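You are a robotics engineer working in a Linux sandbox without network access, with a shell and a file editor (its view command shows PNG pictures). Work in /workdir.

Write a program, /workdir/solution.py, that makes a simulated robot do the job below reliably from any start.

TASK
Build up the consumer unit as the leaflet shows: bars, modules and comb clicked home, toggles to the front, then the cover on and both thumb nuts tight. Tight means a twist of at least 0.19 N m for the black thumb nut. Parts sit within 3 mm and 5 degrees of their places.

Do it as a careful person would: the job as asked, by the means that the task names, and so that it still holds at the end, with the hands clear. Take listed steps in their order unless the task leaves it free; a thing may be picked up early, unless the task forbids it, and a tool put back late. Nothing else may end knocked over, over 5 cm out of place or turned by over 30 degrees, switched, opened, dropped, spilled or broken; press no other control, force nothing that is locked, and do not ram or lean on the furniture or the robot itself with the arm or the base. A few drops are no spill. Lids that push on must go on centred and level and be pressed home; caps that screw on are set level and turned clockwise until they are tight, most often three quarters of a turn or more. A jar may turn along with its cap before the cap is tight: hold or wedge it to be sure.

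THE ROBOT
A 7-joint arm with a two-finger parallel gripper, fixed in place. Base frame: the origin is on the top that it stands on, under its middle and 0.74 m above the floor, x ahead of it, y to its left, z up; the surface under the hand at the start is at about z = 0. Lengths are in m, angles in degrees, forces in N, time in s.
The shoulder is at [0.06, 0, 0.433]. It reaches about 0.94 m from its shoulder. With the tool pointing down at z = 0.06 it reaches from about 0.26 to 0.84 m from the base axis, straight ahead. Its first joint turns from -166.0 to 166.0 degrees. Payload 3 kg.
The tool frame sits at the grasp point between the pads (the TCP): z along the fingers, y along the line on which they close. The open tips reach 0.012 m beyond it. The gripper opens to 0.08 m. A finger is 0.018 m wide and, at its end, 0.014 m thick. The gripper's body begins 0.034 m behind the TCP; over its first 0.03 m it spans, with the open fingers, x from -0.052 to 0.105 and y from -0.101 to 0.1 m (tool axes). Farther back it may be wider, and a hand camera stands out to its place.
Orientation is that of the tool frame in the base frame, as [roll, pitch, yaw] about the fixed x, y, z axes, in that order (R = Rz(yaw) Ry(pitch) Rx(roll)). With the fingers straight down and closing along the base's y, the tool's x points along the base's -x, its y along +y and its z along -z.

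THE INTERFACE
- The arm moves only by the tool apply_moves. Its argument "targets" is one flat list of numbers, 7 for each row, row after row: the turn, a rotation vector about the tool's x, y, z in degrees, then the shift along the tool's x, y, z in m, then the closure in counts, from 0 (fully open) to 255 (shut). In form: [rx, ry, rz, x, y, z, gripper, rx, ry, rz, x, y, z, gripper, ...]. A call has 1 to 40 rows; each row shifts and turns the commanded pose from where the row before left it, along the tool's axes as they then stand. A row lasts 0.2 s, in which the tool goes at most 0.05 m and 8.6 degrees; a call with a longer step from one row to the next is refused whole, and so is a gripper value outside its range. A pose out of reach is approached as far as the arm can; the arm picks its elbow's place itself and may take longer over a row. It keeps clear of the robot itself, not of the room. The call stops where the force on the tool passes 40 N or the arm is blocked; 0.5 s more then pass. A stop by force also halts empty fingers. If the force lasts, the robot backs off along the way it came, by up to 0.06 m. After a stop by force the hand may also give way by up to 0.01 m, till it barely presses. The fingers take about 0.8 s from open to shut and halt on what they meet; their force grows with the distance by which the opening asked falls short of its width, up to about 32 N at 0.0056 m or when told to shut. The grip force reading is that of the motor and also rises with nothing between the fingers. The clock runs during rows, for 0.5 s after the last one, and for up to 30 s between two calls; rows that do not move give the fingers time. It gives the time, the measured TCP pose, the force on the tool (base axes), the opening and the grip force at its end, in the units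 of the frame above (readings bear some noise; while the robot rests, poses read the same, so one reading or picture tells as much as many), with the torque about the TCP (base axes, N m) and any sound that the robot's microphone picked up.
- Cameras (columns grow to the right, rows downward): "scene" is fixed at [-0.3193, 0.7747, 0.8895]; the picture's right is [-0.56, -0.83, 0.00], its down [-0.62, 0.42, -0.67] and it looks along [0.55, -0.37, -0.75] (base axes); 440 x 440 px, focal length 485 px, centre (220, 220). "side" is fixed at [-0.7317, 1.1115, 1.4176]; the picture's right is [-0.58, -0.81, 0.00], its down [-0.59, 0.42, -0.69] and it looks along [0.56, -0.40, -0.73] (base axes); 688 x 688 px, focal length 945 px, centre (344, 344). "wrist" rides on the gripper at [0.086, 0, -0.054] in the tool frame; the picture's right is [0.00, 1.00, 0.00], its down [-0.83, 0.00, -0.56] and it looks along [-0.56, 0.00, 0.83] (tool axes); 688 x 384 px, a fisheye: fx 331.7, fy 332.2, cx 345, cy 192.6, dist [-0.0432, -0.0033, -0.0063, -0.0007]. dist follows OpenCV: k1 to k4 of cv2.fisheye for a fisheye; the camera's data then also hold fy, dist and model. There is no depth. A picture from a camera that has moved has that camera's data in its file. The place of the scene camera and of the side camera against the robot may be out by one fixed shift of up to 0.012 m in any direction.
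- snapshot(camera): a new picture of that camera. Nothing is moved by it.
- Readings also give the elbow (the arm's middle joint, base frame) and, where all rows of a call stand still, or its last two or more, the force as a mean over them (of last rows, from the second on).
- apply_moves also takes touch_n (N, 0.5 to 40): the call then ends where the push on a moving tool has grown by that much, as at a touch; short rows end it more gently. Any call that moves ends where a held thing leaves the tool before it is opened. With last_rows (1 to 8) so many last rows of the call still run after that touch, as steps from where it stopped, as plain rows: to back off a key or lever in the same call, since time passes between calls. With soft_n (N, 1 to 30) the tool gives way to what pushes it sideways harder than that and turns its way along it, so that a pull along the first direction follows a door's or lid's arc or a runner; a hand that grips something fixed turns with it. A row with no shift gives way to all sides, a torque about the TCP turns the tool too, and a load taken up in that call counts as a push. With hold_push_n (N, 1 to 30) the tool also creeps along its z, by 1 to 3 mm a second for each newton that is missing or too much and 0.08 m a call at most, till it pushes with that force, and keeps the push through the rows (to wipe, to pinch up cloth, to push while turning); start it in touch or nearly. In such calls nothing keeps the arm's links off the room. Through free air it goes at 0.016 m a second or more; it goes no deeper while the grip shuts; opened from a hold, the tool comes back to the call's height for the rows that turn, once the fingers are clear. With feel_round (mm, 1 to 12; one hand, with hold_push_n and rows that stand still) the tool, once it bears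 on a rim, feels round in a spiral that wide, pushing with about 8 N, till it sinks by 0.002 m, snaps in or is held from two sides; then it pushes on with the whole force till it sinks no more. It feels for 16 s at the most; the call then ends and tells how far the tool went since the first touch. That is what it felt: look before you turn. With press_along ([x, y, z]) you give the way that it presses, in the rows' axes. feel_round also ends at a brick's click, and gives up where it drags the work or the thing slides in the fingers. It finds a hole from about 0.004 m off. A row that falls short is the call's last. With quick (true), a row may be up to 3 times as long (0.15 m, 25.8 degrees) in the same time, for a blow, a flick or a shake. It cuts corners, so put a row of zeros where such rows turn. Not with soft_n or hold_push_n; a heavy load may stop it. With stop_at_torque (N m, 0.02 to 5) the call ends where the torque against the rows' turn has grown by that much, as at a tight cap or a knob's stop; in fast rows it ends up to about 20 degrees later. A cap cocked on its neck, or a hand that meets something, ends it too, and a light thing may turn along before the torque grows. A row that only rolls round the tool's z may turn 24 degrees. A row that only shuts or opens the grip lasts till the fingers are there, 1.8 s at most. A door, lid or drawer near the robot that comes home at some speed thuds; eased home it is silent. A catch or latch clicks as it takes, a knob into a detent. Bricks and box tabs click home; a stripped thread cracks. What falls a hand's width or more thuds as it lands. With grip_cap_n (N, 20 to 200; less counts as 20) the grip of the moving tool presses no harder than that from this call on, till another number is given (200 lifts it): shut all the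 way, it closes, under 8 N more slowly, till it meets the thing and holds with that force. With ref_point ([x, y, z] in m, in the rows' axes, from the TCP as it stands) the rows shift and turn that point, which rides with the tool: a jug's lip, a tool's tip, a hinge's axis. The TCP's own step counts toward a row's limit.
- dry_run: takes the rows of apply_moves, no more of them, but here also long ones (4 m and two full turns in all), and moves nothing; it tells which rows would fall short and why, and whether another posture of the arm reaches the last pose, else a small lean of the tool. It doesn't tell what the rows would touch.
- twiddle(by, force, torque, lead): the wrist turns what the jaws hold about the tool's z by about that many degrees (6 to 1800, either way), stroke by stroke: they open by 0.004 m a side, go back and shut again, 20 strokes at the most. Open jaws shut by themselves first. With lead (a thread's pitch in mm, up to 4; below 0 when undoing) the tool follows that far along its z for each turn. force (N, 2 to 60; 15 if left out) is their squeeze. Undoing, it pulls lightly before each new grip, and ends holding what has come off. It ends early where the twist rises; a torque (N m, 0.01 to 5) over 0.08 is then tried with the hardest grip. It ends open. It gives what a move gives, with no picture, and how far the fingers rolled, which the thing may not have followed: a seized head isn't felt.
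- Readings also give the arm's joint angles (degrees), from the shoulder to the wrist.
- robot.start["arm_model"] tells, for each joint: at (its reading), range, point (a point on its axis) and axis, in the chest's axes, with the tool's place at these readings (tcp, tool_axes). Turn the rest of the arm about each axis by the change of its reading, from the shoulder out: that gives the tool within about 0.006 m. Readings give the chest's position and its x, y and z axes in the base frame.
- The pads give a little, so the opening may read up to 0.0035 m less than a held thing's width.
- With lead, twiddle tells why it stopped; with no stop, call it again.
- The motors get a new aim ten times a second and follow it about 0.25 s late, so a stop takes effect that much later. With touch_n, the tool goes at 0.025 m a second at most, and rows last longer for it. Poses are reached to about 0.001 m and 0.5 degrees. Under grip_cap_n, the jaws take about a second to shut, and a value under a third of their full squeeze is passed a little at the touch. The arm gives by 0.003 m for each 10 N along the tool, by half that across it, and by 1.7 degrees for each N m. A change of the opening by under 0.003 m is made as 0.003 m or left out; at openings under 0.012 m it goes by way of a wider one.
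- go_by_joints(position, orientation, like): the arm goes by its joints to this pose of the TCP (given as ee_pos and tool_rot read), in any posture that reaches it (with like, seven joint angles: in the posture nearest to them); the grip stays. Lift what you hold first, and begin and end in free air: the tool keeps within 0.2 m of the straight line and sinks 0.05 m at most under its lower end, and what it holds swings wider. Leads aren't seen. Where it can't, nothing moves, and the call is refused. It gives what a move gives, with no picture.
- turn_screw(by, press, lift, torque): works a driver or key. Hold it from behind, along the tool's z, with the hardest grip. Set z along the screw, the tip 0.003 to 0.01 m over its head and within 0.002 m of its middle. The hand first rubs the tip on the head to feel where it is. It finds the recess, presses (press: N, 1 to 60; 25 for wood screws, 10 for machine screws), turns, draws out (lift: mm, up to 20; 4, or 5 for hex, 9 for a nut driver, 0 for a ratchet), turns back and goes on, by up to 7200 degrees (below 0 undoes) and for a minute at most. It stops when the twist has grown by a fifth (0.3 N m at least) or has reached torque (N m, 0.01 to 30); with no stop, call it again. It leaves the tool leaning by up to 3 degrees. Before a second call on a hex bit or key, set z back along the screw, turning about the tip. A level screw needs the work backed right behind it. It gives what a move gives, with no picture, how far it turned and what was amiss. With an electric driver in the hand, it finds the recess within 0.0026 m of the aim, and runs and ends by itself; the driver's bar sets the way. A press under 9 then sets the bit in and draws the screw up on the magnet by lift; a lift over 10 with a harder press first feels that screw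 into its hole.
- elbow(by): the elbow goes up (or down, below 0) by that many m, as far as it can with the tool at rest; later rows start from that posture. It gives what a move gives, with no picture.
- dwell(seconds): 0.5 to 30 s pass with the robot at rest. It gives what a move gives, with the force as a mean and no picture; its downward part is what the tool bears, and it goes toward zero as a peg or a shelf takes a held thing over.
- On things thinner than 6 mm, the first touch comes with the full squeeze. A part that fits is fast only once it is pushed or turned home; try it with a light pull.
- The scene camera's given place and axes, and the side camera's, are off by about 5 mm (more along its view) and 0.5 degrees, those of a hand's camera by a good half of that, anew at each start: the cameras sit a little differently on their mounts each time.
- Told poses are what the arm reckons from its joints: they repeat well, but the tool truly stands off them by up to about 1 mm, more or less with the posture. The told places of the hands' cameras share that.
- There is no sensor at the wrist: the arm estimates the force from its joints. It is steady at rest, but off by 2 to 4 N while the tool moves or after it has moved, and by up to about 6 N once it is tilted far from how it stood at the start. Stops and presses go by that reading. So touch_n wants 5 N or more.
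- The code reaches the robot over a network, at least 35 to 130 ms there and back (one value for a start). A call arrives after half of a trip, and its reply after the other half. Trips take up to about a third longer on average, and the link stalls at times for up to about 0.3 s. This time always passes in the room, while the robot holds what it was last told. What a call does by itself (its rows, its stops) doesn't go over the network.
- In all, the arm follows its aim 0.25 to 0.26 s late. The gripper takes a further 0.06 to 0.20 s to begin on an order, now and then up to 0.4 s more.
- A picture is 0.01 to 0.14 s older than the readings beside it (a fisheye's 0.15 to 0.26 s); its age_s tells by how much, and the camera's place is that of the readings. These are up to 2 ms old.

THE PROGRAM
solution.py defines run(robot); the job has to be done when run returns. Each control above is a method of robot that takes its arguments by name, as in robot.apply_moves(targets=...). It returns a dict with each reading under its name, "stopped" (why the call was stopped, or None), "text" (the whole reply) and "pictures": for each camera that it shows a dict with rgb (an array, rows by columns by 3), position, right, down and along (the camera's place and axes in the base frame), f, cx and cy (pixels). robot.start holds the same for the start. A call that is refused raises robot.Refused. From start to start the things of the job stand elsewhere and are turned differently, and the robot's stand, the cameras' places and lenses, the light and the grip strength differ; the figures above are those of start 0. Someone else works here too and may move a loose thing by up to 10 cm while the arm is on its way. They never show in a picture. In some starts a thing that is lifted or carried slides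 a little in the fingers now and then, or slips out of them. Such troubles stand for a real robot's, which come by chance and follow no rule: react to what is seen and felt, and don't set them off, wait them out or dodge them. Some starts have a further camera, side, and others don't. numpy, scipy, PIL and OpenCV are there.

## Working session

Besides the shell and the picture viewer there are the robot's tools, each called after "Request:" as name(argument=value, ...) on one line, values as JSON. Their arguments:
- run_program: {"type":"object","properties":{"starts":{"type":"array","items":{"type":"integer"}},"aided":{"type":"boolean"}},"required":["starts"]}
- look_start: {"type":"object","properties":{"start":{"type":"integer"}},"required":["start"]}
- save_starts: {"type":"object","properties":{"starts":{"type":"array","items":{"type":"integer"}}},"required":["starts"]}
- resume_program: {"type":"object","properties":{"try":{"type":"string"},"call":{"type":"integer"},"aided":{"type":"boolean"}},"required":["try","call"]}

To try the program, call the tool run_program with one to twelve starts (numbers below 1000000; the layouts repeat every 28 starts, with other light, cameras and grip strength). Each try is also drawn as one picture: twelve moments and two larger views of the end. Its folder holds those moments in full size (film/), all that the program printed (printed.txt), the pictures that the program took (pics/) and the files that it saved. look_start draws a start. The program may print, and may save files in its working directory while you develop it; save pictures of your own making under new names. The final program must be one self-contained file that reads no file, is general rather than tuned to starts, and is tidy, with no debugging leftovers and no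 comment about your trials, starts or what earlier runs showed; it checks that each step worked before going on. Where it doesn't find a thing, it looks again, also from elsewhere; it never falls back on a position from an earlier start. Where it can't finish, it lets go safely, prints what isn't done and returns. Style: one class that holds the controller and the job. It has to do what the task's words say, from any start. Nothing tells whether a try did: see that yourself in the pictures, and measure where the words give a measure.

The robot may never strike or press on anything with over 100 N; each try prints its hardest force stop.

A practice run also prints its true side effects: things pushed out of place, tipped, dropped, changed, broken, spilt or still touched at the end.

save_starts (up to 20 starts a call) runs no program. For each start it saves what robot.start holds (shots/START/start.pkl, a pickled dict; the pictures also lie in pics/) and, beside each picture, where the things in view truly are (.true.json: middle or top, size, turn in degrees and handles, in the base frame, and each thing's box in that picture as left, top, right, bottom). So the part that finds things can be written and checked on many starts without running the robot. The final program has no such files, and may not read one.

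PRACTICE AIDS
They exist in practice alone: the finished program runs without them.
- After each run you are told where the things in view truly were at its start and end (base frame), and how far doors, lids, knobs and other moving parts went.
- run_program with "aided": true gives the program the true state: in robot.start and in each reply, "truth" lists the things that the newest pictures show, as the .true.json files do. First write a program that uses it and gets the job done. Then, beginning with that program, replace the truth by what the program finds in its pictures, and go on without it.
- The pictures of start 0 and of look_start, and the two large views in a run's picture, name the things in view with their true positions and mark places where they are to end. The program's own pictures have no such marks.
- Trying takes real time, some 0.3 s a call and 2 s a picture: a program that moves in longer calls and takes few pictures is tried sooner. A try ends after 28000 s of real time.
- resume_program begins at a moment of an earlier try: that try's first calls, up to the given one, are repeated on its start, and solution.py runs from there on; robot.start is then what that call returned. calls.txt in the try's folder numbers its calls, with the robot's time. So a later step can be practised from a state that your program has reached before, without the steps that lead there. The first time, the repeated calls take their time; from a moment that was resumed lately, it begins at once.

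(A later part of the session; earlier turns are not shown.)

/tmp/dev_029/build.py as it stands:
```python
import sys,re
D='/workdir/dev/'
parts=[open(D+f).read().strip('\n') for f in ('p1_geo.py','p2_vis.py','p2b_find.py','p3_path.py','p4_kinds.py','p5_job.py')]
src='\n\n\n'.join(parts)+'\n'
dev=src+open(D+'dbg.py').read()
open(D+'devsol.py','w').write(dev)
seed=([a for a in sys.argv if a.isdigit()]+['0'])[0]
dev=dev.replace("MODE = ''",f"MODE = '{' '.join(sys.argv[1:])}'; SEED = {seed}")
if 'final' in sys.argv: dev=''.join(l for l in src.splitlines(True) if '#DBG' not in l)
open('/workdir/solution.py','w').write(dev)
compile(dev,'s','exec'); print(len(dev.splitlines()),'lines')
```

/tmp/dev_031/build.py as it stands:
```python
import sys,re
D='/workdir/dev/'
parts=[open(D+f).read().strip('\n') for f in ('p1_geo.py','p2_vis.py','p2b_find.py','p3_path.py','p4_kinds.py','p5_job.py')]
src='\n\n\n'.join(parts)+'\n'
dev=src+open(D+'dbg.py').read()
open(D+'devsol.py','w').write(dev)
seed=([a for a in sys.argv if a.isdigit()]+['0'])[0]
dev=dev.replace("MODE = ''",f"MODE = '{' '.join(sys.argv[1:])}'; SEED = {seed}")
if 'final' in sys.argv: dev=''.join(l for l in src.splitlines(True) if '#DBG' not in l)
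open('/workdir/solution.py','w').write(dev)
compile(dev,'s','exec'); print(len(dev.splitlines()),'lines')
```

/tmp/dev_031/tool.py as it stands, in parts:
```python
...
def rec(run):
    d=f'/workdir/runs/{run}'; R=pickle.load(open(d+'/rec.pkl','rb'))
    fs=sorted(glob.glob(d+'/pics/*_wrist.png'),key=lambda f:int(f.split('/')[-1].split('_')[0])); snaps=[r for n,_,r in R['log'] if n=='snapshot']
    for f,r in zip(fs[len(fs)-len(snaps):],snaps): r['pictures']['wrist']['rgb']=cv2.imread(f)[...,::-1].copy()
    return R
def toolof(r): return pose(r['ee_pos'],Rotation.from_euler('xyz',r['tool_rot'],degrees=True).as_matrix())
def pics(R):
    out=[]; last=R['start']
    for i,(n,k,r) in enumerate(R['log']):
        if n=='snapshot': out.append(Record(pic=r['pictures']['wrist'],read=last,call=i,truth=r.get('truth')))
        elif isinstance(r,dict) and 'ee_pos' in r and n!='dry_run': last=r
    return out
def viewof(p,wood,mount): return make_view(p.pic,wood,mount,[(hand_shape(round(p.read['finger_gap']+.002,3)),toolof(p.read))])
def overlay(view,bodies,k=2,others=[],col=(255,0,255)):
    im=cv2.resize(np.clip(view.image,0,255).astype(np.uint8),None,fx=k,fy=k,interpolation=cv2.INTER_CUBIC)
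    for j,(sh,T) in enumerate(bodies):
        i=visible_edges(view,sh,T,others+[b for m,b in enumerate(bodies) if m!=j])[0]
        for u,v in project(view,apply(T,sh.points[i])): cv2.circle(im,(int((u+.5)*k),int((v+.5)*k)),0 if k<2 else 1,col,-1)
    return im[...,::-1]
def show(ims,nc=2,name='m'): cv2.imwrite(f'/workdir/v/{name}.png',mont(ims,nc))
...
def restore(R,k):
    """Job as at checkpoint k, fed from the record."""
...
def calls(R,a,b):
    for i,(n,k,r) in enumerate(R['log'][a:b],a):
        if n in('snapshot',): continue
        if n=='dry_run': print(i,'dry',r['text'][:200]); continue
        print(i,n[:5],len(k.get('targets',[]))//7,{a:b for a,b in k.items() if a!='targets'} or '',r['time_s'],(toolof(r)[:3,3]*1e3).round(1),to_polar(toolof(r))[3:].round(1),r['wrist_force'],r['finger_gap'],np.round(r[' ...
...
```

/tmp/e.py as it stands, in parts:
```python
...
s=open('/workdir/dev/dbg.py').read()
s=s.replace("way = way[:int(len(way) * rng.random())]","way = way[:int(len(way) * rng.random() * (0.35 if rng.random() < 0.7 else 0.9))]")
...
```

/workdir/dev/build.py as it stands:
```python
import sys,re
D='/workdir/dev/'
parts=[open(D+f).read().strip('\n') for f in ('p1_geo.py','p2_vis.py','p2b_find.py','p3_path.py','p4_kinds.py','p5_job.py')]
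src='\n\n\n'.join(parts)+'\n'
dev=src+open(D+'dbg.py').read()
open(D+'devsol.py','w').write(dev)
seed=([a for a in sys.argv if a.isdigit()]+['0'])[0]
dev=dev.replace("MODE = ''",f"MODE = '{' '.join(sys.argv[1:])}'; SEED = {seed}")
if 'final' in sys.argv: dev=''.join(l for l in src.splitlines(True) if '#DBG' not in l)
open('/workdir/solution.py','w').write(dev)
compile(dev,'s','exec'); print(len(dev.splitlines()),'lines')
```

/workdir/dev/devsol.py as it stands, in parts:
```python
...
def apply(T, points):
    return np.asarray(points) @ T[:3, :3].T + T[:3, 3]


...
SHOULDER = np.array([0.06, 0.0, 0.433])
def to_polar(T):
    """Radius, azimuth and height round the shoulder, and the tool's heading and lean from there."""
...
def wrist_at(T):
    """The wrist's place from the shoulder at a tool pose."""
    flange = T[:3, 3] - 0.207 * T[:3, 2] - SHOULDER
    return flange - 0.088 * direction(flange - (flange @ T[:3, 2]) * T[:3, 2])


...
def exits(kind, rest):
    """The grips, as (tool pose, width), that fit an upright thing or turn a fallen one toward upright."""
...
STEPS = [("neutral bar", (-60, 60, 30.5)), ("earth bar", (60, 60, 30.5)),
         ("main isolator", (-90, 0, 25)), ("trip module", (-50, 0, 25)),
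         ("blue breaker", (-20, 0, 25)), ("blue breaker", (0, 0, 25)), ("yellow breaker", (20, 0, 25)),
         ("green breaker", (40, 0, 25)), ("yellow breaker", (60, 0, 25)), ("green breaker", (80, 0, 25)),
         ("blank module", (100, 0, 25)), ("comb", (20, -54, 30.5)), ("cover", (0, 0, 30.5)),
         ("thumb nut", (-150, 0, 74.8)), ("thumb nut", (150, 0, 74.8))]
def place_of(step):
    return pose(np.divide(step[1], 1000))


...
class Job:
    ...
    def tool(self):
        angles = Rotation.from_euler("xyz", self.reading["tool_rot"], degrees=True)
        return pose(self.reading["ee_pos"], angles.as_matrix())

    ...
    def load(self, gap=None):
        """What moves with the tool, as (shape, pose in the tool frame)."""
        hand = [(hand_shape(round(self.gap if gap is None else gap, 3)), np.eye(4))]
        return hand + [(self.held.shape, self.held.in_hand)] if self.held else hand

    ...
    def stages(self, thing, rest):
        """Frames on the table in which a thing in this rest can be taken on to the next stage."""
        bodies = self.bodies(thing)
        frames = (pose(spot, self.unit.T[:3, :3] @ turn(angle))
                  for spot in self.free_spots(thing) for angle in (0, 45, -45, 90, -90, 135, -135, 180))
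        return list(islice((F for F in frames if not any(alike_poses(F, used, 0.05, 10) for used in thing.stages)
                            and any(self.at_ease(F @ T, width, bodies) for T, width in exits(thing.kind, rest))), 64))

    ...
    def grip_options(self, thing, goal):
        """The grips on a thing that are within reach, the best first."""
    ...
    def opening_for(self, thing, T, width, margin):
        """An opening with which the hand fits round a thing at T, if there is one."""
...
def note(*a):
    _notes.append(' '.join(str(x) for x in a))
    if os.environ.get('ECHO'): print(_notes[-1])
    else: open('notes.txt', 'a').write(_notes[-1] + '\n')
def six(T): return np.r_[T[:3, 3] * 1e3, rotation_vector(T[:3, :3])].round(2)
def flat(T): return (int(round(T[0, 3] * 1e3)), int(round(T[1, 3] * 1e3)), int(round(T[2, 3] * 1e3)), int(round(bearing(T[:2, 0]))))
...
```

```bash
cd /workdir; python3 dev/build.py; python3 dev/ch.py $(ls runs | grep ^032) | cut -c1-700
```

```text
1788 lines
## 032_start11
earth bar@151: g30/0>seat DROP <p27 0.59 416,169,7 t90 r2> g42/30>z45 g30/45>z0 g30/0>seat
main isolator@324: g60/0>seat DROP <p41 0.46 686,50,45 t112 r3> g53/2>z41 g53/63>z0 g60/0>seat
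trip module@527: g60/0>seat DROP <p58 0.73 702,149,19 t90 r1> GONE GREEN BREAKER 0.14 1.0 g76/5>z19 g60/40>z0 g60/0>seat
blue breaker@720: g60/0>seat DROP <p74 0.51 591,153,7 t65 r3> g60/5>z9 g60/25>z0 g60/0>seat
green breaker@942: g60/0>seat DROP <p96 0.58 536,391,9 t90 r1> g60/5>z9 g60/25>z0 g60/0>seat
blank module@1186: g60/0>seat DROP <p118 0.34 496,-96,0 t0 r0> !cannot get at ! <p121 0.32 532,-54,41 t90 r1> g37/0>z41 !cannot get at ! <p128 0.4 448,39,9 t90 r1> !cannot get at ! <p131 0.25 695,294,41 t90 r1> g60/25>z0 g60/0>seat
comb@1503: g46/45>z0 DROP <p145 0.56 228,-2,0 t0 r0> g46/40>z0 g46/0>seat
cover@1630: thumb:g33/10>z0 DROP <p155 0.49 218,-159,13 t90 r1> g27/0>seat DROP <p162 0.74 183,-366,0 t0 r0> thumb:g41/20>z13 g27/0>seat
thumb nut@1896: g41/57>z1 g41/0>seat
thumb nut@2152: g41/0>seat DROP <p189 0.45 497,-67,94 t124 r3> g41/2>z13 g41/34>z2 g41/0>seat DROP <p197 0.48 368,264,13 t90 r1> g41/30>z2 g41/0>seat
## 032_start20
neutral bar@85: g30/0>seat DROP <p20 0.32 132,414,0 t0 r0> g30/0>seat
earth bar@196: g30/0>z0 DROP <p28 0.54 98,383,7 t90 r2> g42/30>z45 g30/45>z0 g30/0>seat
trip module@407: g60/0>seat DROP <p45 0.6 505,662,19 t90 r1> !cannot get at ! <p48 0.65 505,661,19 t90 r1> blank:g60/30>z0 DROP <p53 0.71 384,824,9 t90 r1> !cannot get at ! <p59 0.69 506,661,19 t90 r1> blank:g60/25>z0 !cannot get at ! <p64 0.69 506,661,19 t90 r1> DRAG TRIP MODULE [  0.81  58.58  g76/10>z19 g60/40>z0 g60/0>seat
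blue breaker@834: g60/0>seat DROP <p79 0.61 122,547,9 t90 r1> g76/15>z9 g60/40>z0 g60/0>seat
blue breaker@1000: g60/0>seat DROP <p93 0.62 206,676,9 t90 r1> g76/5>z9 g60/40>z0 g60/0>seat
yellow breaker@1185: g60/0>seat DROP <p105 0.15 169,635,41 t90 r1> g33/24>z0 !stopped 9 mm and 0 degrees s! <p130 0.47 194,521,41 t90 r1> g33/25>z0 g60/0>seat
green breaker@1616: g60/0>seat DROP <p149 0.54 271,607,0 t0 r0> g60/0>seat
comb@1735: g46/35>z0 DROP <p161 0.55 179,251,0 t0 r0> g46/0>seat
cover@1842: thumb:g41/10>z0 DROP <p169 0.36 363,66,13 t90 r1> thumb:g33/0>z0 DROP <p176 0.65 376,65,0 t0 r0> thumb:g41/5>z0 g27/0>seat DROP <p185 0.74 405,-76,0 t0 r0> g27/0>seat
thumb nut@2373: GONE THUMB NUT 0.03 1.0 g41/15>z13 !cannot get at ! <p204 0.56 305,42,13 t90 r1> DRAG THUMB NUT [ 0.24  9.67  0.0 STRAIGHTENING [-4.3, 32.7, 15.6, g41/32>z2 g41/0>seat
## 032_start26
neutral bar@86: g30/0>seat DROP <p20 0.55 107,423,7 t90 r2> g42/0>z7 g42/30>z45 g30/45>z0 g30/0>seat !stopped 19 mm and 0 degrees ! <p34 0.23 610,-41,0 t0 r0> g30/0>seat
earth bar@404: g30/0>seat DROP <p43 0.58 182,423,7 t90 r2> g42/0>z7 g42/30>z45 g30/45>z0 g30/0>seat
main isolator@595: g60/0>seat DROP <p59 0.5 340,531,23 t85 r3> g76/18>z19 g60/40>z0 g60/0>seat
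trip module@768: g60/0>seat DROP <p72 0.69 271,565,41 t90 r1> g53/35>z0 g60/0>z0 g60/0>seat
blue breaker@924: g60/0>seat DROP <p84 0.64 67,474,9 t90 r1> g60/0>z9 g60/40>z0 g60/0>seat
blue breaker@1084: g60/0>seat DROP <p96 0.23 214,574,45 t112 r3> g76/22>z41 g33/59>z0 g60/0>seat
yellow breaker@1293: g76/0>z9 g60/25>z0 DROP <p118 0.56 79,477,9 t90 r1> g60/25>z0 g60/0>seat DROP <p125 0.52 18,431,9 t90 r1> g60/40>z0 g60/0>seat
green breaker@1589: g60/0>seat DROP <p135 0.65 211,601,9 t90 r1> g60/0>z9 g60/25>z0 g60/0>seat
yellow breaker@1756: g60/0>seat DROP <p147 0.52 331,628,46 t113 r3> g33/2>z41 g33/57>z0 g60/0>seat
green breaker@1975: g60/0>seat DROP <p164 0.53 328,587,9 t90 r1> g60/0>z9 g60/25>z0 DROP <p170 0.49 -93,720,9 t90 r1> g60/25>z0 g60/0>seat
blank module@2187: g60/15>z0 g60/0>seat
comb@2243: g46/40>z0 DROP <p186 0.65 158,238,6 t90 r1> g38/0>z6 g46/25>z0 g46/0>seat
cover@2404: g27/0>seat DROP <p199 0.78 357,-165,0 t0 r0> g27/0>seat
thumb nut@2512: g41/0>seat DROP <p212 0.12 290,473,16 t180 r2> !cannot get at ! <p230 0.37 452,221,13 t90 r1> !cannot get at ! <p233 0.39 453,224,13 t90 r1> !cannot get at ! <p236 0.38 453,223,13 t90 r1> !cannot get at ! <p239 0.41 454,224,13 t90 r1> !cannot get at ! <p242 0.37 454,224,13 t93 r3> !cannot get at ! SKIP THE THUMB NUT COULD NOT BE 
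thumb nut@2788: !cannot get at ! <p245 0.36 454,230,13 t90 r1> g41/17>z13 !cannot get at ! <p249 0.38 454,225,13 t90 r1> g41/15>z13 g41/45>z2 !there is no clear way for ha! <p254 0.48 482,-41,13 t90 r1> g41/30>z2 !stopped 101 mm and 0 degrees! <p258 0.47 482,-40,13 t90 r1> g41/3>z13 g41/30>z2 g41/0>seat
## 032_start27
earth bar@145: g30/0>seat DROP <p24 0.56 233,407,7 t90 r2> !cannot get at ! <p27 0.56 233,407,7 t90 r2> blue :g60/0>z0 DROP <p31 0.66 138,494,9 t90 r1> !cannot get at ! <p37 0.56 233,407,7 t90 r2> blue :g60/0>z9 !cannot get at ! <p42 0.56 233,407,7 t90 r2> DRAG EARTH BAR [  0.45  65.45    g42/25>z45 STRAIGHTENING [53.6, 55.3, -69.1 STRAIGHTENING [29.1, 8.8, -72.5, g30/45>z0 g30/0>seat
main isolator@568: g60/0>seat DROP <p57 0.48 420,669,19 t90 r1> g76/5>z19 !there is no clear way for ha! <p63 0.51 614,-40,19 t90 r1> g60/25>z0 g60/0>seat
trip module@797: g60/0>seat DROP <p74 0.71 507,628,19 t90 r1> !cannot get at ! <p77 0.72 508,628,19 t90 r1> DRAG TRIP MODULE [  0.8   56.41  STOPPED: STOPPED IN ROW 1: THE F !cannot get at ! <p83 0.72 508,628,19 t90 r1> DRAG TRIP MODULE [  0.8   56.41  g76/10>z19 g60/40>z0 !stopped 6 mm and 26 degrees ! <p91 0.66 625,-66,19 t90 r1> g60/55>z0 !stopped 18 mm and 5 degrees ! <p94 0.65 625,-66,19 t90 r1> g60/0>z19 DROP <p98 0.66 655,-7,19 t90 r1> g60/25>z0 g60/0>seat DROP SKIP THE TRIP MODULE COULD NOT B
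blue breaker@1283: <p104 0.26 376,-54,0 t0 r0> g60/0>seat
blue breaker@1345: g60/40>z0 g60/0>seat
yellow breaker@1427: g60/0>seat DROP <p119 0.59 186,586,9 t90 r1> g76/0>z9 g60/40>z0 g60/0>seat
yellow breaker@1624: g60/0>seat DROP <p135 0.63 163,615,9 t90 r1> g60/0>z9 g60/25>z0 g60/0>seat DROP <p144 0.52 17,554,9 t90 r1> g60/0>z9 g60/25>z0 g60/0>seat
green breaker@1899: g60/0>seat DROP <p157 0.45 547,433,9 t90 r1> g60/0>z9 g60/40>z0 g60/0>seat
blank module@2095: g60/20>z0 g60/0>seat DROP <p171 0.78 214,497,9 t90 r1> g60/0>z9 g60/40>z0 g60/0>seat
comb@2299: g46/40>z0 DROP <p183 0.44 223,213,28 t125 r1> !cannot get at comb! <p186 0.41 223,213,28 t125 r1> thumb:g41/25>z0 DROP <p190 0.25 182,-27,13 t90 r1> !cannot get at comb! <p196 0.41 223,213,28 t125 r1> DRAG COMB [ 0.28 50.56  0.05  9. !cannot get at comb! <p202 0.49 208,270,28 t125 r1> DRAG COMB [  0.31  59.19   0.05  !cannot get at comb! <p208 0.48 210,299,28 t125 r1> DRAG COMB [  0.34  61.54   0.05  !cannot get at comb! SKIP THE COMB COULD NOT BE FITTE
cover@2778: <p212 0.82 383,-116,0 t0 r0> g27/0>seat
thumb nut@3048: !cannot get at ! <p228 0.28 172,-20,13 t90 r1> !cannot get at ! <p231 0.29 186,-19,19 t111 r3> g41/49>z17 !cannot get at ! <p238 0.29 181,-16,13 t90 r1> g41/50>z13 !cannot get at ! <p245 0.27 171,-21,13 t90 r1> !cannot get at ! <p248 0.28 174,-21,13 t90 r1> !cannot get at ! <p251 0.29 173,-15,13 t90 r1> g41/51>z2 !cannot get at ! SKIP THE THUMB NUT COULD NOT BE 
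## 032_start45
neutral bar@91: g30/0>seat DROP <p20 0.3 458,-190,0 t0 r0> g30/0>seat
main isolator@240: g60/0>seat DROP <p34 0.41 589,-290,45 t112 r3> g53/2>z41 g53/62>z0 g60/0>seat
trip module@492: g60/0>seat DROP <p54 0.69 611,-340,19 t90 r1> g60/25>z0 g60/0>seat
blue breaker@619: GONE YELLOW BREAKER 0.12 0.87 g60/0>seat DROP <p68 0.6 393,-61,9 t90 r1> g60/40>z0 g60/0>seat
yellow breaker@812: g60/0>seat DROP <p84 0.5 592,-248,9 t90 r1> g60/0>z9 g60/40>z0 g60/0>seat
green breaker@984: g60/0>seat DROP <p98 0.57 645,-303,9 t90 r1> GONE GREEN BREAKER 0.14 1.0 g60/25>z0 g60/0>seat
yellow breaker@1129: g60/0>seat DROP <p112 0.47 670,-247,46 t113 r3> g33/2>z41 g33/62>z0 !is no longer in hand! <p122 0.52 543,-154,9 t90 r1> g60/0>z9 g60/40>z0 g60/0>seat
green breaker@1423: g60/0>seat DROP <p135 0.58 600,-315,9 t90 r1> g60/25>z0 g60/0>seat
blank module@1540: g60/15>z0 DROP <p145 0.78 727,-288,9 t90 r1> g60/25>z0 DROP <p149 0.73 694,-306,9 t90 r1> g60/0>z9 g60/25>z0 g60/0>seat
comb@1736: g46/30>z0 g46/0>seat DROP <p163 0.48 442,-123,0 t0 r0> g46/0>seat !fingers closed to 0 mm on co! <p167 0.49 387,-142,0 t0 r0> g46/0>seat
cover@1901: thumb:g41/30>z0 DROP <p178 0.57 321,-196,0 t0 r0> g27/0>seat DROP <p185 0.77 -68,-328,0 t0 r0> g27/0>seat
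thumb nut@2284: g41/0>seat DROP <p203 0.47 140,-493,16 t180 r2> g41/15>z16 !cannot get at ! <p207 0.47 140,-492,16 t180 r2> g41/15>z16 g41/45>z17 g41/0>seat
```

```bash
cd /workdir; grep -n "SETBACK the hand stopped\|SETBACK there is no" -B5 runs/032_start26/notes.txt runs/032_start27/notes.txt runs/032_start20/notes.txt | cut -c14-260 | sed 's/notes.txt//'
```

```text
t26/-77-  plan neutral bar -0.15 [  0.55  -4.16   0.02 -39.56   0.    -0.  ] 0.03 seat [ 0.  0. 20.] [ 0.  0. 20.]
t26/-78-   [pic 31 ]
t26/-79-  search neutral bar [(0.38, (611, -40, 0, 137), 0, 0), (0.22, (576, -8, 0, -43), 0, 0), (0.08, (578, -55, 0, 80), 0, 0)]
t26/-80-  plan neutral bar -1.15 [  0.55  -4.18   0.02 -39.18   0.     0.  ] 0.03 seat [ 0.  0. 20.] [ 0.  0. 20.]
t26/-81-   stopped: stopped in row 7: the arm was blocked; the commanded pose is now the measured one [-0.3, 0.7, -1.1]
t26/:82:SETBACK the hand stopped 19 mm and 0 degrees short

t26/-765-  search thumb nut [(0.4, (454, 226, 13, 87), 90, 1), (0.4, (454, 224, 13, -20), 90, 1), (0.36, (454, 225, 12, -99), 92, 3)]
t26/-766-  plan thumb nut 11.77 [  0.45  30.44   0.03 -34.21   5.64  14.28] 0.041 (482, -40, 13, -37) [ 0.  0. 20.] [ 0.  0. 20.]
t26/-767-   [pic 251 ]
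t26/-768-   in hand [ 1.28  0.26  0.27 -0.18 -5.   -0.51] 0.63 
t26/-769-  plan thumb nut 6.94 [ 0.44 -5.25  0.02  6.59 -5.17 44.7 ] 0.041 (490, -40, 2, -44) [ 0.  0. 20.] [ 0.  0. 20.]
t26/:770:SETBACK there is no clear way for the hand

t26/-777-  plan thumb nut 7.04 [  0.44  -5.24   0.02 188.78  -9.57  28.8 ] 0.041 (490, -40, 2, 91) [29.87 -2.74  3.  ] [ 19.19 -23.06   3.  ]
t26/-778-   [pic 255 ]
t26/-779-  search thumb nut [(0.41, (482, -41, 13, 18), 90, 1), (0.35, (482, -41, 12, 98), 92, 3), (0.34, (482, -40, 13, 88), 94, 3)]
t26/-780-  plan thumb nut 6.03 [  0.44  -5.28   0.02 188.53  -9.03  28.92] 0.041 (490, -40, 2, 91) [29.87 -2.76  3.  ] [ 19.17 -23.08   3.  ]
t26/-781-   stopped: stopped in row 3: the arm was blocked (forearm on something outside); the commanded pose is now the measured o [1.5, 0.7, -1.4]
t26/:782:SETBACK the hand stopped 101 mm and 0 degrees short

t27/-165-  search main isolator [(0.48, (420, 669, 19, -132), 90, 1), (0.36, (421, 669, 19, -39), 90, 1), (0.34, (421, 669, 19, -24), 90, 1)]
t27/-166-  plan main isolator 8.81 [ 0.72 62.01  0.03 72.2  -4.76  1.53] 0.076 (614, 0, 19, 91) [ 0.  0. 20.] [ 0.  0. 20.]
t27/-167-   [pic 58 ]
t27/-168-  search main isolator [(0.55, (420, 669, 19, -141), 90, 1), (0.54, (420, 669, 19, -136), 90, 1), (0.5, (420, 669, 19, 158), 90, 1)]
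t27/-169-  plan main isolator 7.81 [ 0.72 62.04  0.03 72.15 -4.76  1.53] 0.076 (614, 0, 19, 91) [ 0.  0. 20.] [ 0.  0. 20.]
t27/:170:SETBACK there is no clear way for the hand

t27/-247-  plan trip module 8.26 [  0.78  54.92   0.03 -43.86  -6.93  -7.21] 0.076 (624, -66, 19, -133) [ 0.  0. 20.] [ 0.  0. 20.]
t27/-248-   [pic 88 ]
t27/-249-   in hand [ 0.74  0.02  0.44 -0.06  0.48  0.17] 0.68 
t27/-250-  plan trip module 5.95 [  0.61  -2.05   0.02  47.27 -29.38  27.14] 0.06 (650, -40, 0, -90) [ 0.  0. 20.] [ 0.  0. 20.]
t27/-251-   stopped: stopped in row 21: the arm was blocked (forearm on something outside); the commanded pose is now the measured  [-1.2, -1.7, 0.3]
t27/:252:SETBACK the hand stopped 6 mm and 26 degrees short

t27/-256-   [pic 90 ]
t27/-257-   [pic 91 ]
t27/-258-  search trip module [(0.66, (625, -66, 19, -128), 90, 1), (0.63, (625, -66, 19, -33), 90, 1), (0.62, (625, -66, 19, 39), 90, 1)]
t27/-259-  plan trip module 7.92 [  0.61  -1.94   0.03  47.51 -40.56  37.15] 0.06 (650, -40, 0, -90) [ 0.  0. 20.] [ 0.  0. 20.]
t27/-260-   stopped: stopped in row 17: the arm was blocked; the commanded pose is now the measured one [-1.1, -0.4, -0.5]
t27/:261:SETBACK the hand stopped 18 mm and 5 degrees short

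t20/-356-   [pic 124 ]
t20/-357-  search yellow breaker [(0.19, (165, 637, 41, 67), 89, 3), (0.19, (165, 636, 41, 68), 90, 1), (0.18, (165, 636, 41, 68), 90, 1)]
t20/-358-  plan yellow breaker 4.83 [ 0.63 75.59  0.05 81.73 23.32 -4.02] 0.033 (170, 480, 0, -47) [ 0.  0. 20.] [ 0.  0. 20.]
t20/-359-   [pic 125 ]
t20/-360-   in hand [ -2.76   0.4  -10.83   0.19  12.1    0.15] 0.22 0.21
t20/:361:SETBACK the hand stopped 9 mm and 0 degrees short
```

```bash
cd /workdir && cat > /tmp/a.py <<'E'
exec(open('/workdir/dev/tool.py').read())
ims=[]
for run,ps in (('032_start26',(31,255)),('032_start27',(90,91))):
    R=rec(run); P=pics(R); job=restore(R,0)
    print(flat(job.leaflet.T), apply(job.leaflet.T,job.leaflet.shape.corners[[0,1,4,5]]))
    for p in ps: ims.append(overlay(viewof(P[p],job.wood,job.mount),[(job.leaflet.shape,job.leaflet.T)],1))
    for i,(n,k,r) in enumerate(R['log']):
        if isinstance(r,dict) and 'blocked' in str(r.get('stopped')): calls(R,i-1,i+1); print('   elbow',r['elbow'],'wrist',wrist_at(toolof(r))+SHOULDER)
show(ims)
E
python3 /tmp/a.py | cut -c1-260
```

```text
(496, 294, 2, -101) [[0.53 0.5  0.  ]
 [0.68 0.47 0.26]
 [0.46 0.09 0.  ]
 [0.61 0.06 0.26]]
160 apply 1  335.2 [609.4 -40.  109.8] [-39.2  -0.    0.3] [0.0, 1.0, -0.2] 0.0301 [  4  35  -7 124  10  22  32]  
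161 apply 10 {'touch_n': 12} 339.2 [610.6 -40.3  34.8] [-39.2   0.1  -0.2] [-0.3, 0.7, -1.1] 0.0301 [  2  46  -4 119  12  15  31] stopped in row 7: the arm was blocked; the commanded pose is now the measured one 
   elbow [0.346, 0.0012, 0.591] wrist [ 0.52 -0.03  0.24]
1418 apply 1  2947.8 [573.5 -47.1 109.5] [188.8  -9.8  28.9] [-0.1, 0.2, -0.3] 0.041 [   6   42  -10  108   -2   61 -185]  
1419 apply 13 {'touch_n': 12} 2949.7 [565.1 -45.7  95.5] [188.4  -9.   28.8] [1.5, 0.7, -1.4] 0.041 [   6   42   -9  109   -2   58 -184] stopped in row 3: the arm was blocked (forearm on something outside); the commanded pose is now the measured one 
   elbow [0.3331, 0.015, 0.612] wrist [ 0.59 -0.02  0.32]
(527, 346, 2, -100) [[0.56 0.55 0.  ]
 [0.71 0.53 0.26]
 [0.49 0.14 0.  ]
 [0.64 0.11 0.26]]
456 elbow 0 {'by': 0.3} 1056.8 [654.3 -45.3  82.4] [-39.9  -6.3  -7.7] [-0.6, 0.2, 0.5] 0.0718 [  9  44 -12 118   4  12  41]  {'out of reach, approached as far as the arm can': 'row 1'}
457 apply 27  1061.6 [665.4 -27.6 125.1] [ 24.5 -23.1  18.5] [-1.2, -1.7, 0.3] 0.0608 [ 10  48  -8  94 -17  62  -8] stopped in row 21: the arm was blocked (forearm on something outside); the commanded pose is now the measured one 
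   elbow [0.3459, 0.037, 0.5859] wrist [0.65 0.05 0.34]
467 dry every row is in reach
468 apply 18  1095.6 [668.1 -28.4 148.8] [ 50.7 -37.3  33.7] [-1.1, -0.4, -0.5] 0.0608 [ 19  61 -18  72 -14  89 -38] stopped in row 17: the arm was blocked; the commanded pose is now the measured one 
   elbow [0.3647, 0.08, 0.5201] wrist [0.71 0.1  0.33]
```

View /workdir/v/m.png

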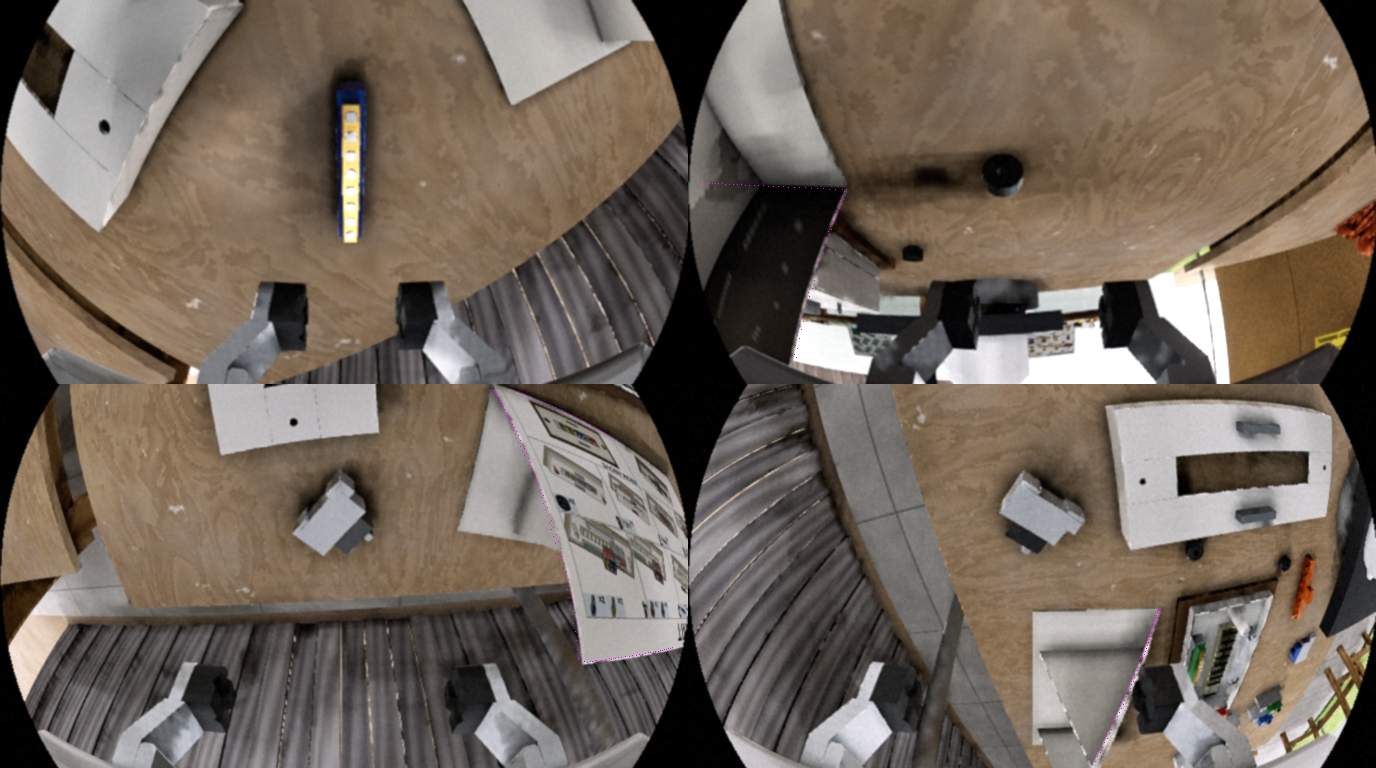

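```bash
cd /workdir && cat > /tmp/a.py <<'E'
exec(open('/workdir/dev/tool.py').read())
ims=[]
for run,ps in (('032_start11',(116,118)),('032_start20',(104,124)),('032_start27',(196,208))):
    R=rec(run); P=pics(R); job=restore(R,0)
    for p in ps: ims.append(overlay(viewof(P[p],job.wood,job.mount),[],1))
show(ims)
E
python3 /tmp/a.py; grep -n "pic 116 " -A48 runs/032_start11/notes.txt | grep -v "\[pic\|call" | cut -c1-200; echo; grep -n "pic 105 " -A22 runs/032_start20/notes.txt | grep -v "\[pic\|call" | cut -c1-200; echo; grep -n "drag\|search comb" runs/032_start27/notes.txt | cut -c1-170
```

```text
393-  search blank module [(0.34, (496, -96, 0, -68), 0, 0), (0.33, (508, -84, 0, 156), 0, 0), (0.32, (462, -122, 41, -55), 90, 1)]
394-SETBACK the hand cannot get at the blank module
395-== ('blank module', (100, 0, 25)) 2 1225.8 [-12.1, -20.9, -21.4, 159.4, -11.1, 40.6, -81.9]
400-  search blank module [(0.32, (532, -54, 41, 142), 90, 1), (0.31, (496, -103, 0, 134), 0, 0), (0.31, (447, -138, 41, -55), 90, 1)]
401-  plan blank module 9.31 [  0.47  -7.63   0.09 -29.91  -0.    -0.  ] 0.037 (387, 223, 41, -135) [ 0.  0. 20.] [ 0.  0. 20.]
402-  plan blank module 9.31 [  0.47  -7.63   0.09 -29.91  -0.    -0.  ] 0.037 (387, 223, 41, -135) [ 0.  0. 20.] [ 0.  0. 20.]
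404-  search blank module [(0.38, (494, -86, 0, 52), 0, 0), (0.36, (537, -87, 9, -144), 90, 1), (0.35, (519, -34, 41, -21), 90, 1)]
408-  search blank module [(0.38, (484, -62, 9, 143), 90, 1), (0.36, (475, -110, 41, 133), 90, 1), (0.35, (487, -93, 0, 40), 0, 0)]
409-SETBACK the hand cannot get at the blank module
410-== ('blank module', (100, 0, 25)) 3 1312.3 [2.2, -6.6, -22.7, 145.7, -4.1, 40.3, -87.2]
415-  search blank module [(0.4, (448, 39, 9, 90), 90, 1), (0.35, (488, -11, 9, 161), 90, 1), (0.33, (505, -95, 0, 137), 0, 0)]
416-SETBACK the hand cannot get at the blank module
417-== ('blank module', (100, 0, 25)) 4 1344.0 [9.9, -4.7, -29.7, 143.1, -3.8, 41.4, -86.9]
422-  search blank module [(0.25, (695, 294, 41, -4), 90, 1), (0.24, (688, 243, 41, 175), 90, 1), (0.23, (726, 252, 53, 90), 105, 3)]
423-  plan blank module 5.82 [  0.67  20.61   0.05  65.88  22.82 -10.22] 0.033 (530, 280, 0, -135) [ 0.  0. 20.] [ 0.  0. 20.]
424-  plan blank module 5.82 [  0.67  20.61   0.05  65.88  22.82 -10.22] 0.033 (530, 280, 0, -135) [ 0.  0. 20.] [ 0.  0. 20.]
426-  search blank module [(0.69, (727, 313, 9, -110), 90, 1), (0.62, (727, 313, 8, -113), 89, 3), (0.59, (727, 313, 9, 74), 90, 1)]
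430-  search blank module [(0.76, (727, 312, 9, -117), 90, 1), (0.63, (728, 312, 9, 102), 90, 1), (0.54, (728, 312, 7, 52), 90, 3)]
431-  plan blank module 5.78 [  0.69  21.6    0.02  46.53  18.14 -17.2 ] 0.06 (530, 280, 0, -90) [ 0.  0. 20.] [ 0.  0. 20.]
433-  search blank module [(0.75, (727, 312, 9, -120), 90, 1), (0.67, (727, 312, 8, -127), 89, 3), (0.66, (727, 312, 8, -129), 89, 3)]
434-  plan blank module 4.78 [  0.69  21.64   0.02  46.4   18.1  -17.24] 0.06 (530, 280, 0, -90) [ 0.  0. 20.] [ 0.  0. 20.]
436-   in hand [ 1.62 -0.03 -0.63  0.08  0.66 -0.09] 0.77 
437-  plan blank module -0.32 [ 0.55 30.78  0.06 59.01  0.    0.  ] 0.06 seat [ 0.  0. 20.] [ 0.  0. 20.]

328-  search yellow breaker [(0.15, (169, 635, 41, 67), 90, 1), (0.15, (169, 635, 41, 67), 90, 1), (0.12, (171, 637, 41, -116), 90, 1)]
341-  search yellow breaker [(0.17, (173, 651, 45, 37), 102, 3), (0.14, (185, 646, 68, -143), 163, 3), (0.14, (163, 637, 41, 68), 90, 1)]
345-  search yellow breaker [(0.16, (176, 631, 41, -111), 90, 1), (0.16, (166, 636, 41, 68), 90, 1), (0.16, (166, 636, 41, 68), 90, 1)]
346-  plan yellow breaker 5.86 [ 0.63 74.47  0.05 84.1  24.87 -2.57] 0.033 (170, 480, 0, 133) [ 0.  0. 20.] [ 0.  0. 20.]
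348-  search yellow breaker [(0.2, (165, 636, 41, 68), 90, 1), (0.18, (164, 632, 41, 72), 83, 3), (0.18, (164, 632, 41, 72), 83, 3)]
349-  plan yellow breaker 5.86 [ 0.63 75.57  0.05 82.43 24.78 -3.29] 0.033 (170, 480, 0, -47) [ 0.  0. 20.] [ 0.  0. 20.]

35:  search comb [(0.57, (180, 160, 0, -84), 0, 0), (0.5, (180, 160, 0, 96), 0, 0)]
116:  drag earth bar [  0.45  65.45   0.03 -65.45   0.     0.  ] [-29.01   7.64   0.  ] (233, 407, 7, -91)
226:  drag trip module [  0.8   56.41   0.05 123.59 -16.66 -11.06] [  0.12 -30.    -0.  ] (508, 628, 19, -7)
239:  drag trip module [  0.8   56.41   0.05 123.59 -16.66 -11.07] [  0.12 -30.    -0.  ] (508, 628, 19, 130)
567:  search comb [(0.55, (180, 159, 0, -84), 0, 0), (0.34, (180, 160, 0, 96), 0, 0), (0.14, (183, 206, 0, 7), 0, 0)]
577:  search comb [(0.44, (223, 213, 28, -92), 125, 1), (0.43, (223, 213, 27, -92), 124, 3), (0.43, (223, 213, 27, -92), 125, 3)]
584:  search comb [(0.41, (223, 213, 28, -92), 125, 1), (0.39, (223, 213, 27, -92), 125, 3), (0.38, (223, 213, 27, -92), 124, 3)]
601:  search comb [(0.41, (223, 213, 28, -92), 125, 1), (0.38, (223, 213, 26, 88), 123, 3), (0.37, (223, 213, 26, 88), 123, 3)]
608:  search comb [(0.41, (223, 213, 28, -92), 125, 1), (0.38, (223, 213, 27, -92), 124, 3), (0.38, (223, 213, 27, -92), 124, 3)]
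609:  drag comb [ 0.28 50.56  0.05  9.44  0.    0.  ] [-15.71  57.91   0.  ] (223, 213, 28, -92)
613:  search comb [(0.48, (208, 270, 28, -92), 125, 1), (0.45, (208, 270, 28, -92), 125, 1), (0.41, (208, 270, 27, -92), 124, 3)]
620:  search comb [(0.49, (208, 270, 28, -92), 125, 1), (0.48, (208, 270, 28, -92), 125, 1), (0.43, (208, 269, 27, -92), 125, 3)]
621:  drag comb [  0.31  59.19   0.05 -59.19   0.     0.  ] [-0.09 30.    0.  ] (208, 270, 28, -92)
625:  search comb [(0.5, (210, 299, 28, -92), 125, 1), (0.5, (210, 299, 28, -92), 125, 1), (0.45, (210, 299, 27, -92), 125, 3)]
632:  search comb [(0.48, (210, 299, 28, -92), 125, 1), (0.44, (210, 299, 28, -92), 124, 3), (0.44, (210, 299, 27, -92), 124, 3)]
633:  drag comb [  0.34  61.54   0.05 -61.54   0.     0.  ] [  0.09 -30.    -0.  ] (210, 299, 28, -92)
637:  search comb [(0.49, (210, 271, 28, -92), 125, 1), (0.44, (210, 271, 27, -92), 125, 3), (0.44, (210, 271, 27, -92), 125, 3)]
```

View /workdir/v/m.png

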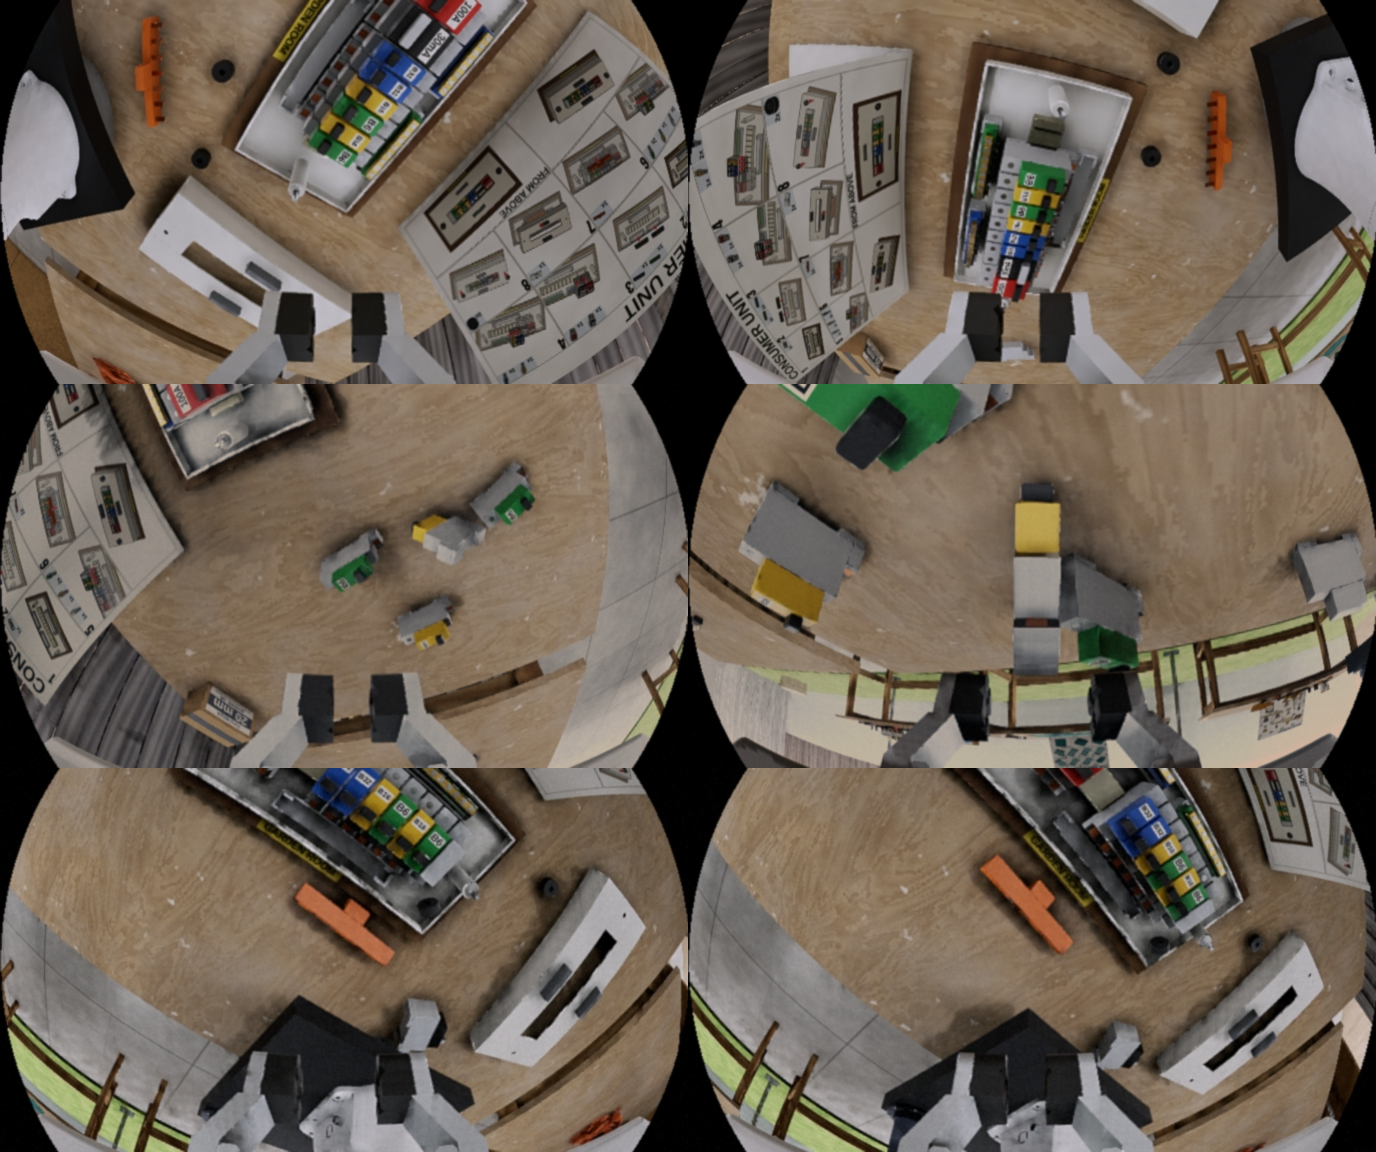

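```bash
cd /workdir && cat > /tmp/a.py <<'E'
exec(open('/workdir/dev/tool.py').read())
R=pickle.load(open('/workdir/runs/032_start27/rec.pkl','rb')); P=pics(R)
k=max(i for i,s in enumerate(R['states']) if s['call']<P[208].call)
job=restore(R,k); job.can_follow=lambda p:True
th=next(t for t in job.things if t.name=='comb'); print(flat(th.T),th.rest.rank)
for r in th.kind.rests: print(r.rank,flat(r.T),[(round(w*1e3),round(np.degrees(np.arccos(-T[2,2])))) for T,w in exits(th.kind,r)], len(job.stages(th,r)))
o=job.grip_options(th,place_of(STEPS[11])); print(len(o))
for x in o[:12]: print(round(x.cost,1),x.width,to_polar(x.T),[(w[0].rank,flat(w[1])) for w in x.ways],job.opening_for(th,x.T,x.width,.003))
E
python3 /tmp/a.py | cut -c1-400
```

```text
(210, 299, 28, -92) 1
0 (0, -8, 0, 0) [(30, 0), (30, 0)] 64
1 (0, 20, 6, 0) [(30, 50), (30, 25), (30, 30)] 64
1 (0, -15, 4, 0) [(30, 43), (30, 38), (30, 33), (30, 28), (30, 23), (30, 18), (30, 13), (30, 8), (30, 3), (30, 2), (30, 7), (30, 12), (30, 17), (30, 68), (30, 63), (30, 58), (30, 53), (30, 48), (30, 43), (30, 38), (30, 33), (30, 28), (30, 23), (30, 18), (30, 13), (30, 8)] 64
1 (0, -16, 28, 0) [] 0
77
7.9 0.0296 [  0.35  59.08   0.01 119.21  -0.17  -0.1 ] [(1, (0, -16, 28, 0))] None
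8.0 0.0296 [  0.35  59.08   0.01 -60.79  -0.17  -0.1 ] [(1, (0, -16, 28, 0))] None
8.1 0.0296 [  0.35  59.02   0.01 119.27   4.19   2.35] [(1, (0, -16, 28, 0))] None
8.1 0.0296 [  0.35  59.15   0.01 119.15  -4.54  -2.53] [(1, (0, -16, 28, 0))] None
8.1 0.0296 [  0.35  59.02   0.01 -60.73   4.19   2.35] [(1, (0, -16, 28, 0))] None
8.2 0.0296 [  0.35  59.08   0.02 119.21  -0.17  -0.1 ] [(1, (0, -16, 28, 0))] None
8.2 0.0296 [  0.35  59.15   0.01 -60.85  -4.54  -2.53] [(1, (0, -16, 28, 0))] None
8.2 0.0296 [  0.35  59.08   0.02 -60.79  -0.17  -0.1 ] [(1, (0, -16, 28, 0))] None
8.3 0.0296 [  0.35  59.02   0.02 119.27   4.19   2.35] [(1, (0, -16, 28, 0))] None
8.3 0.0296 [  0.35  59.15   0.02 119.15  -4.54  -2.53] [(1, (0, -16, 28, 0))] None
8.4 0.0296 [  0.35  59.02   0.02 -60.73   4.19   2.35] [(1, (0, -16, 28, 0))] None
8.4 0.0296 [  0.35  59.15   0.02 -60.85  -4.54  -2.53] [(1, (0, -16, 28, 0))] None
```

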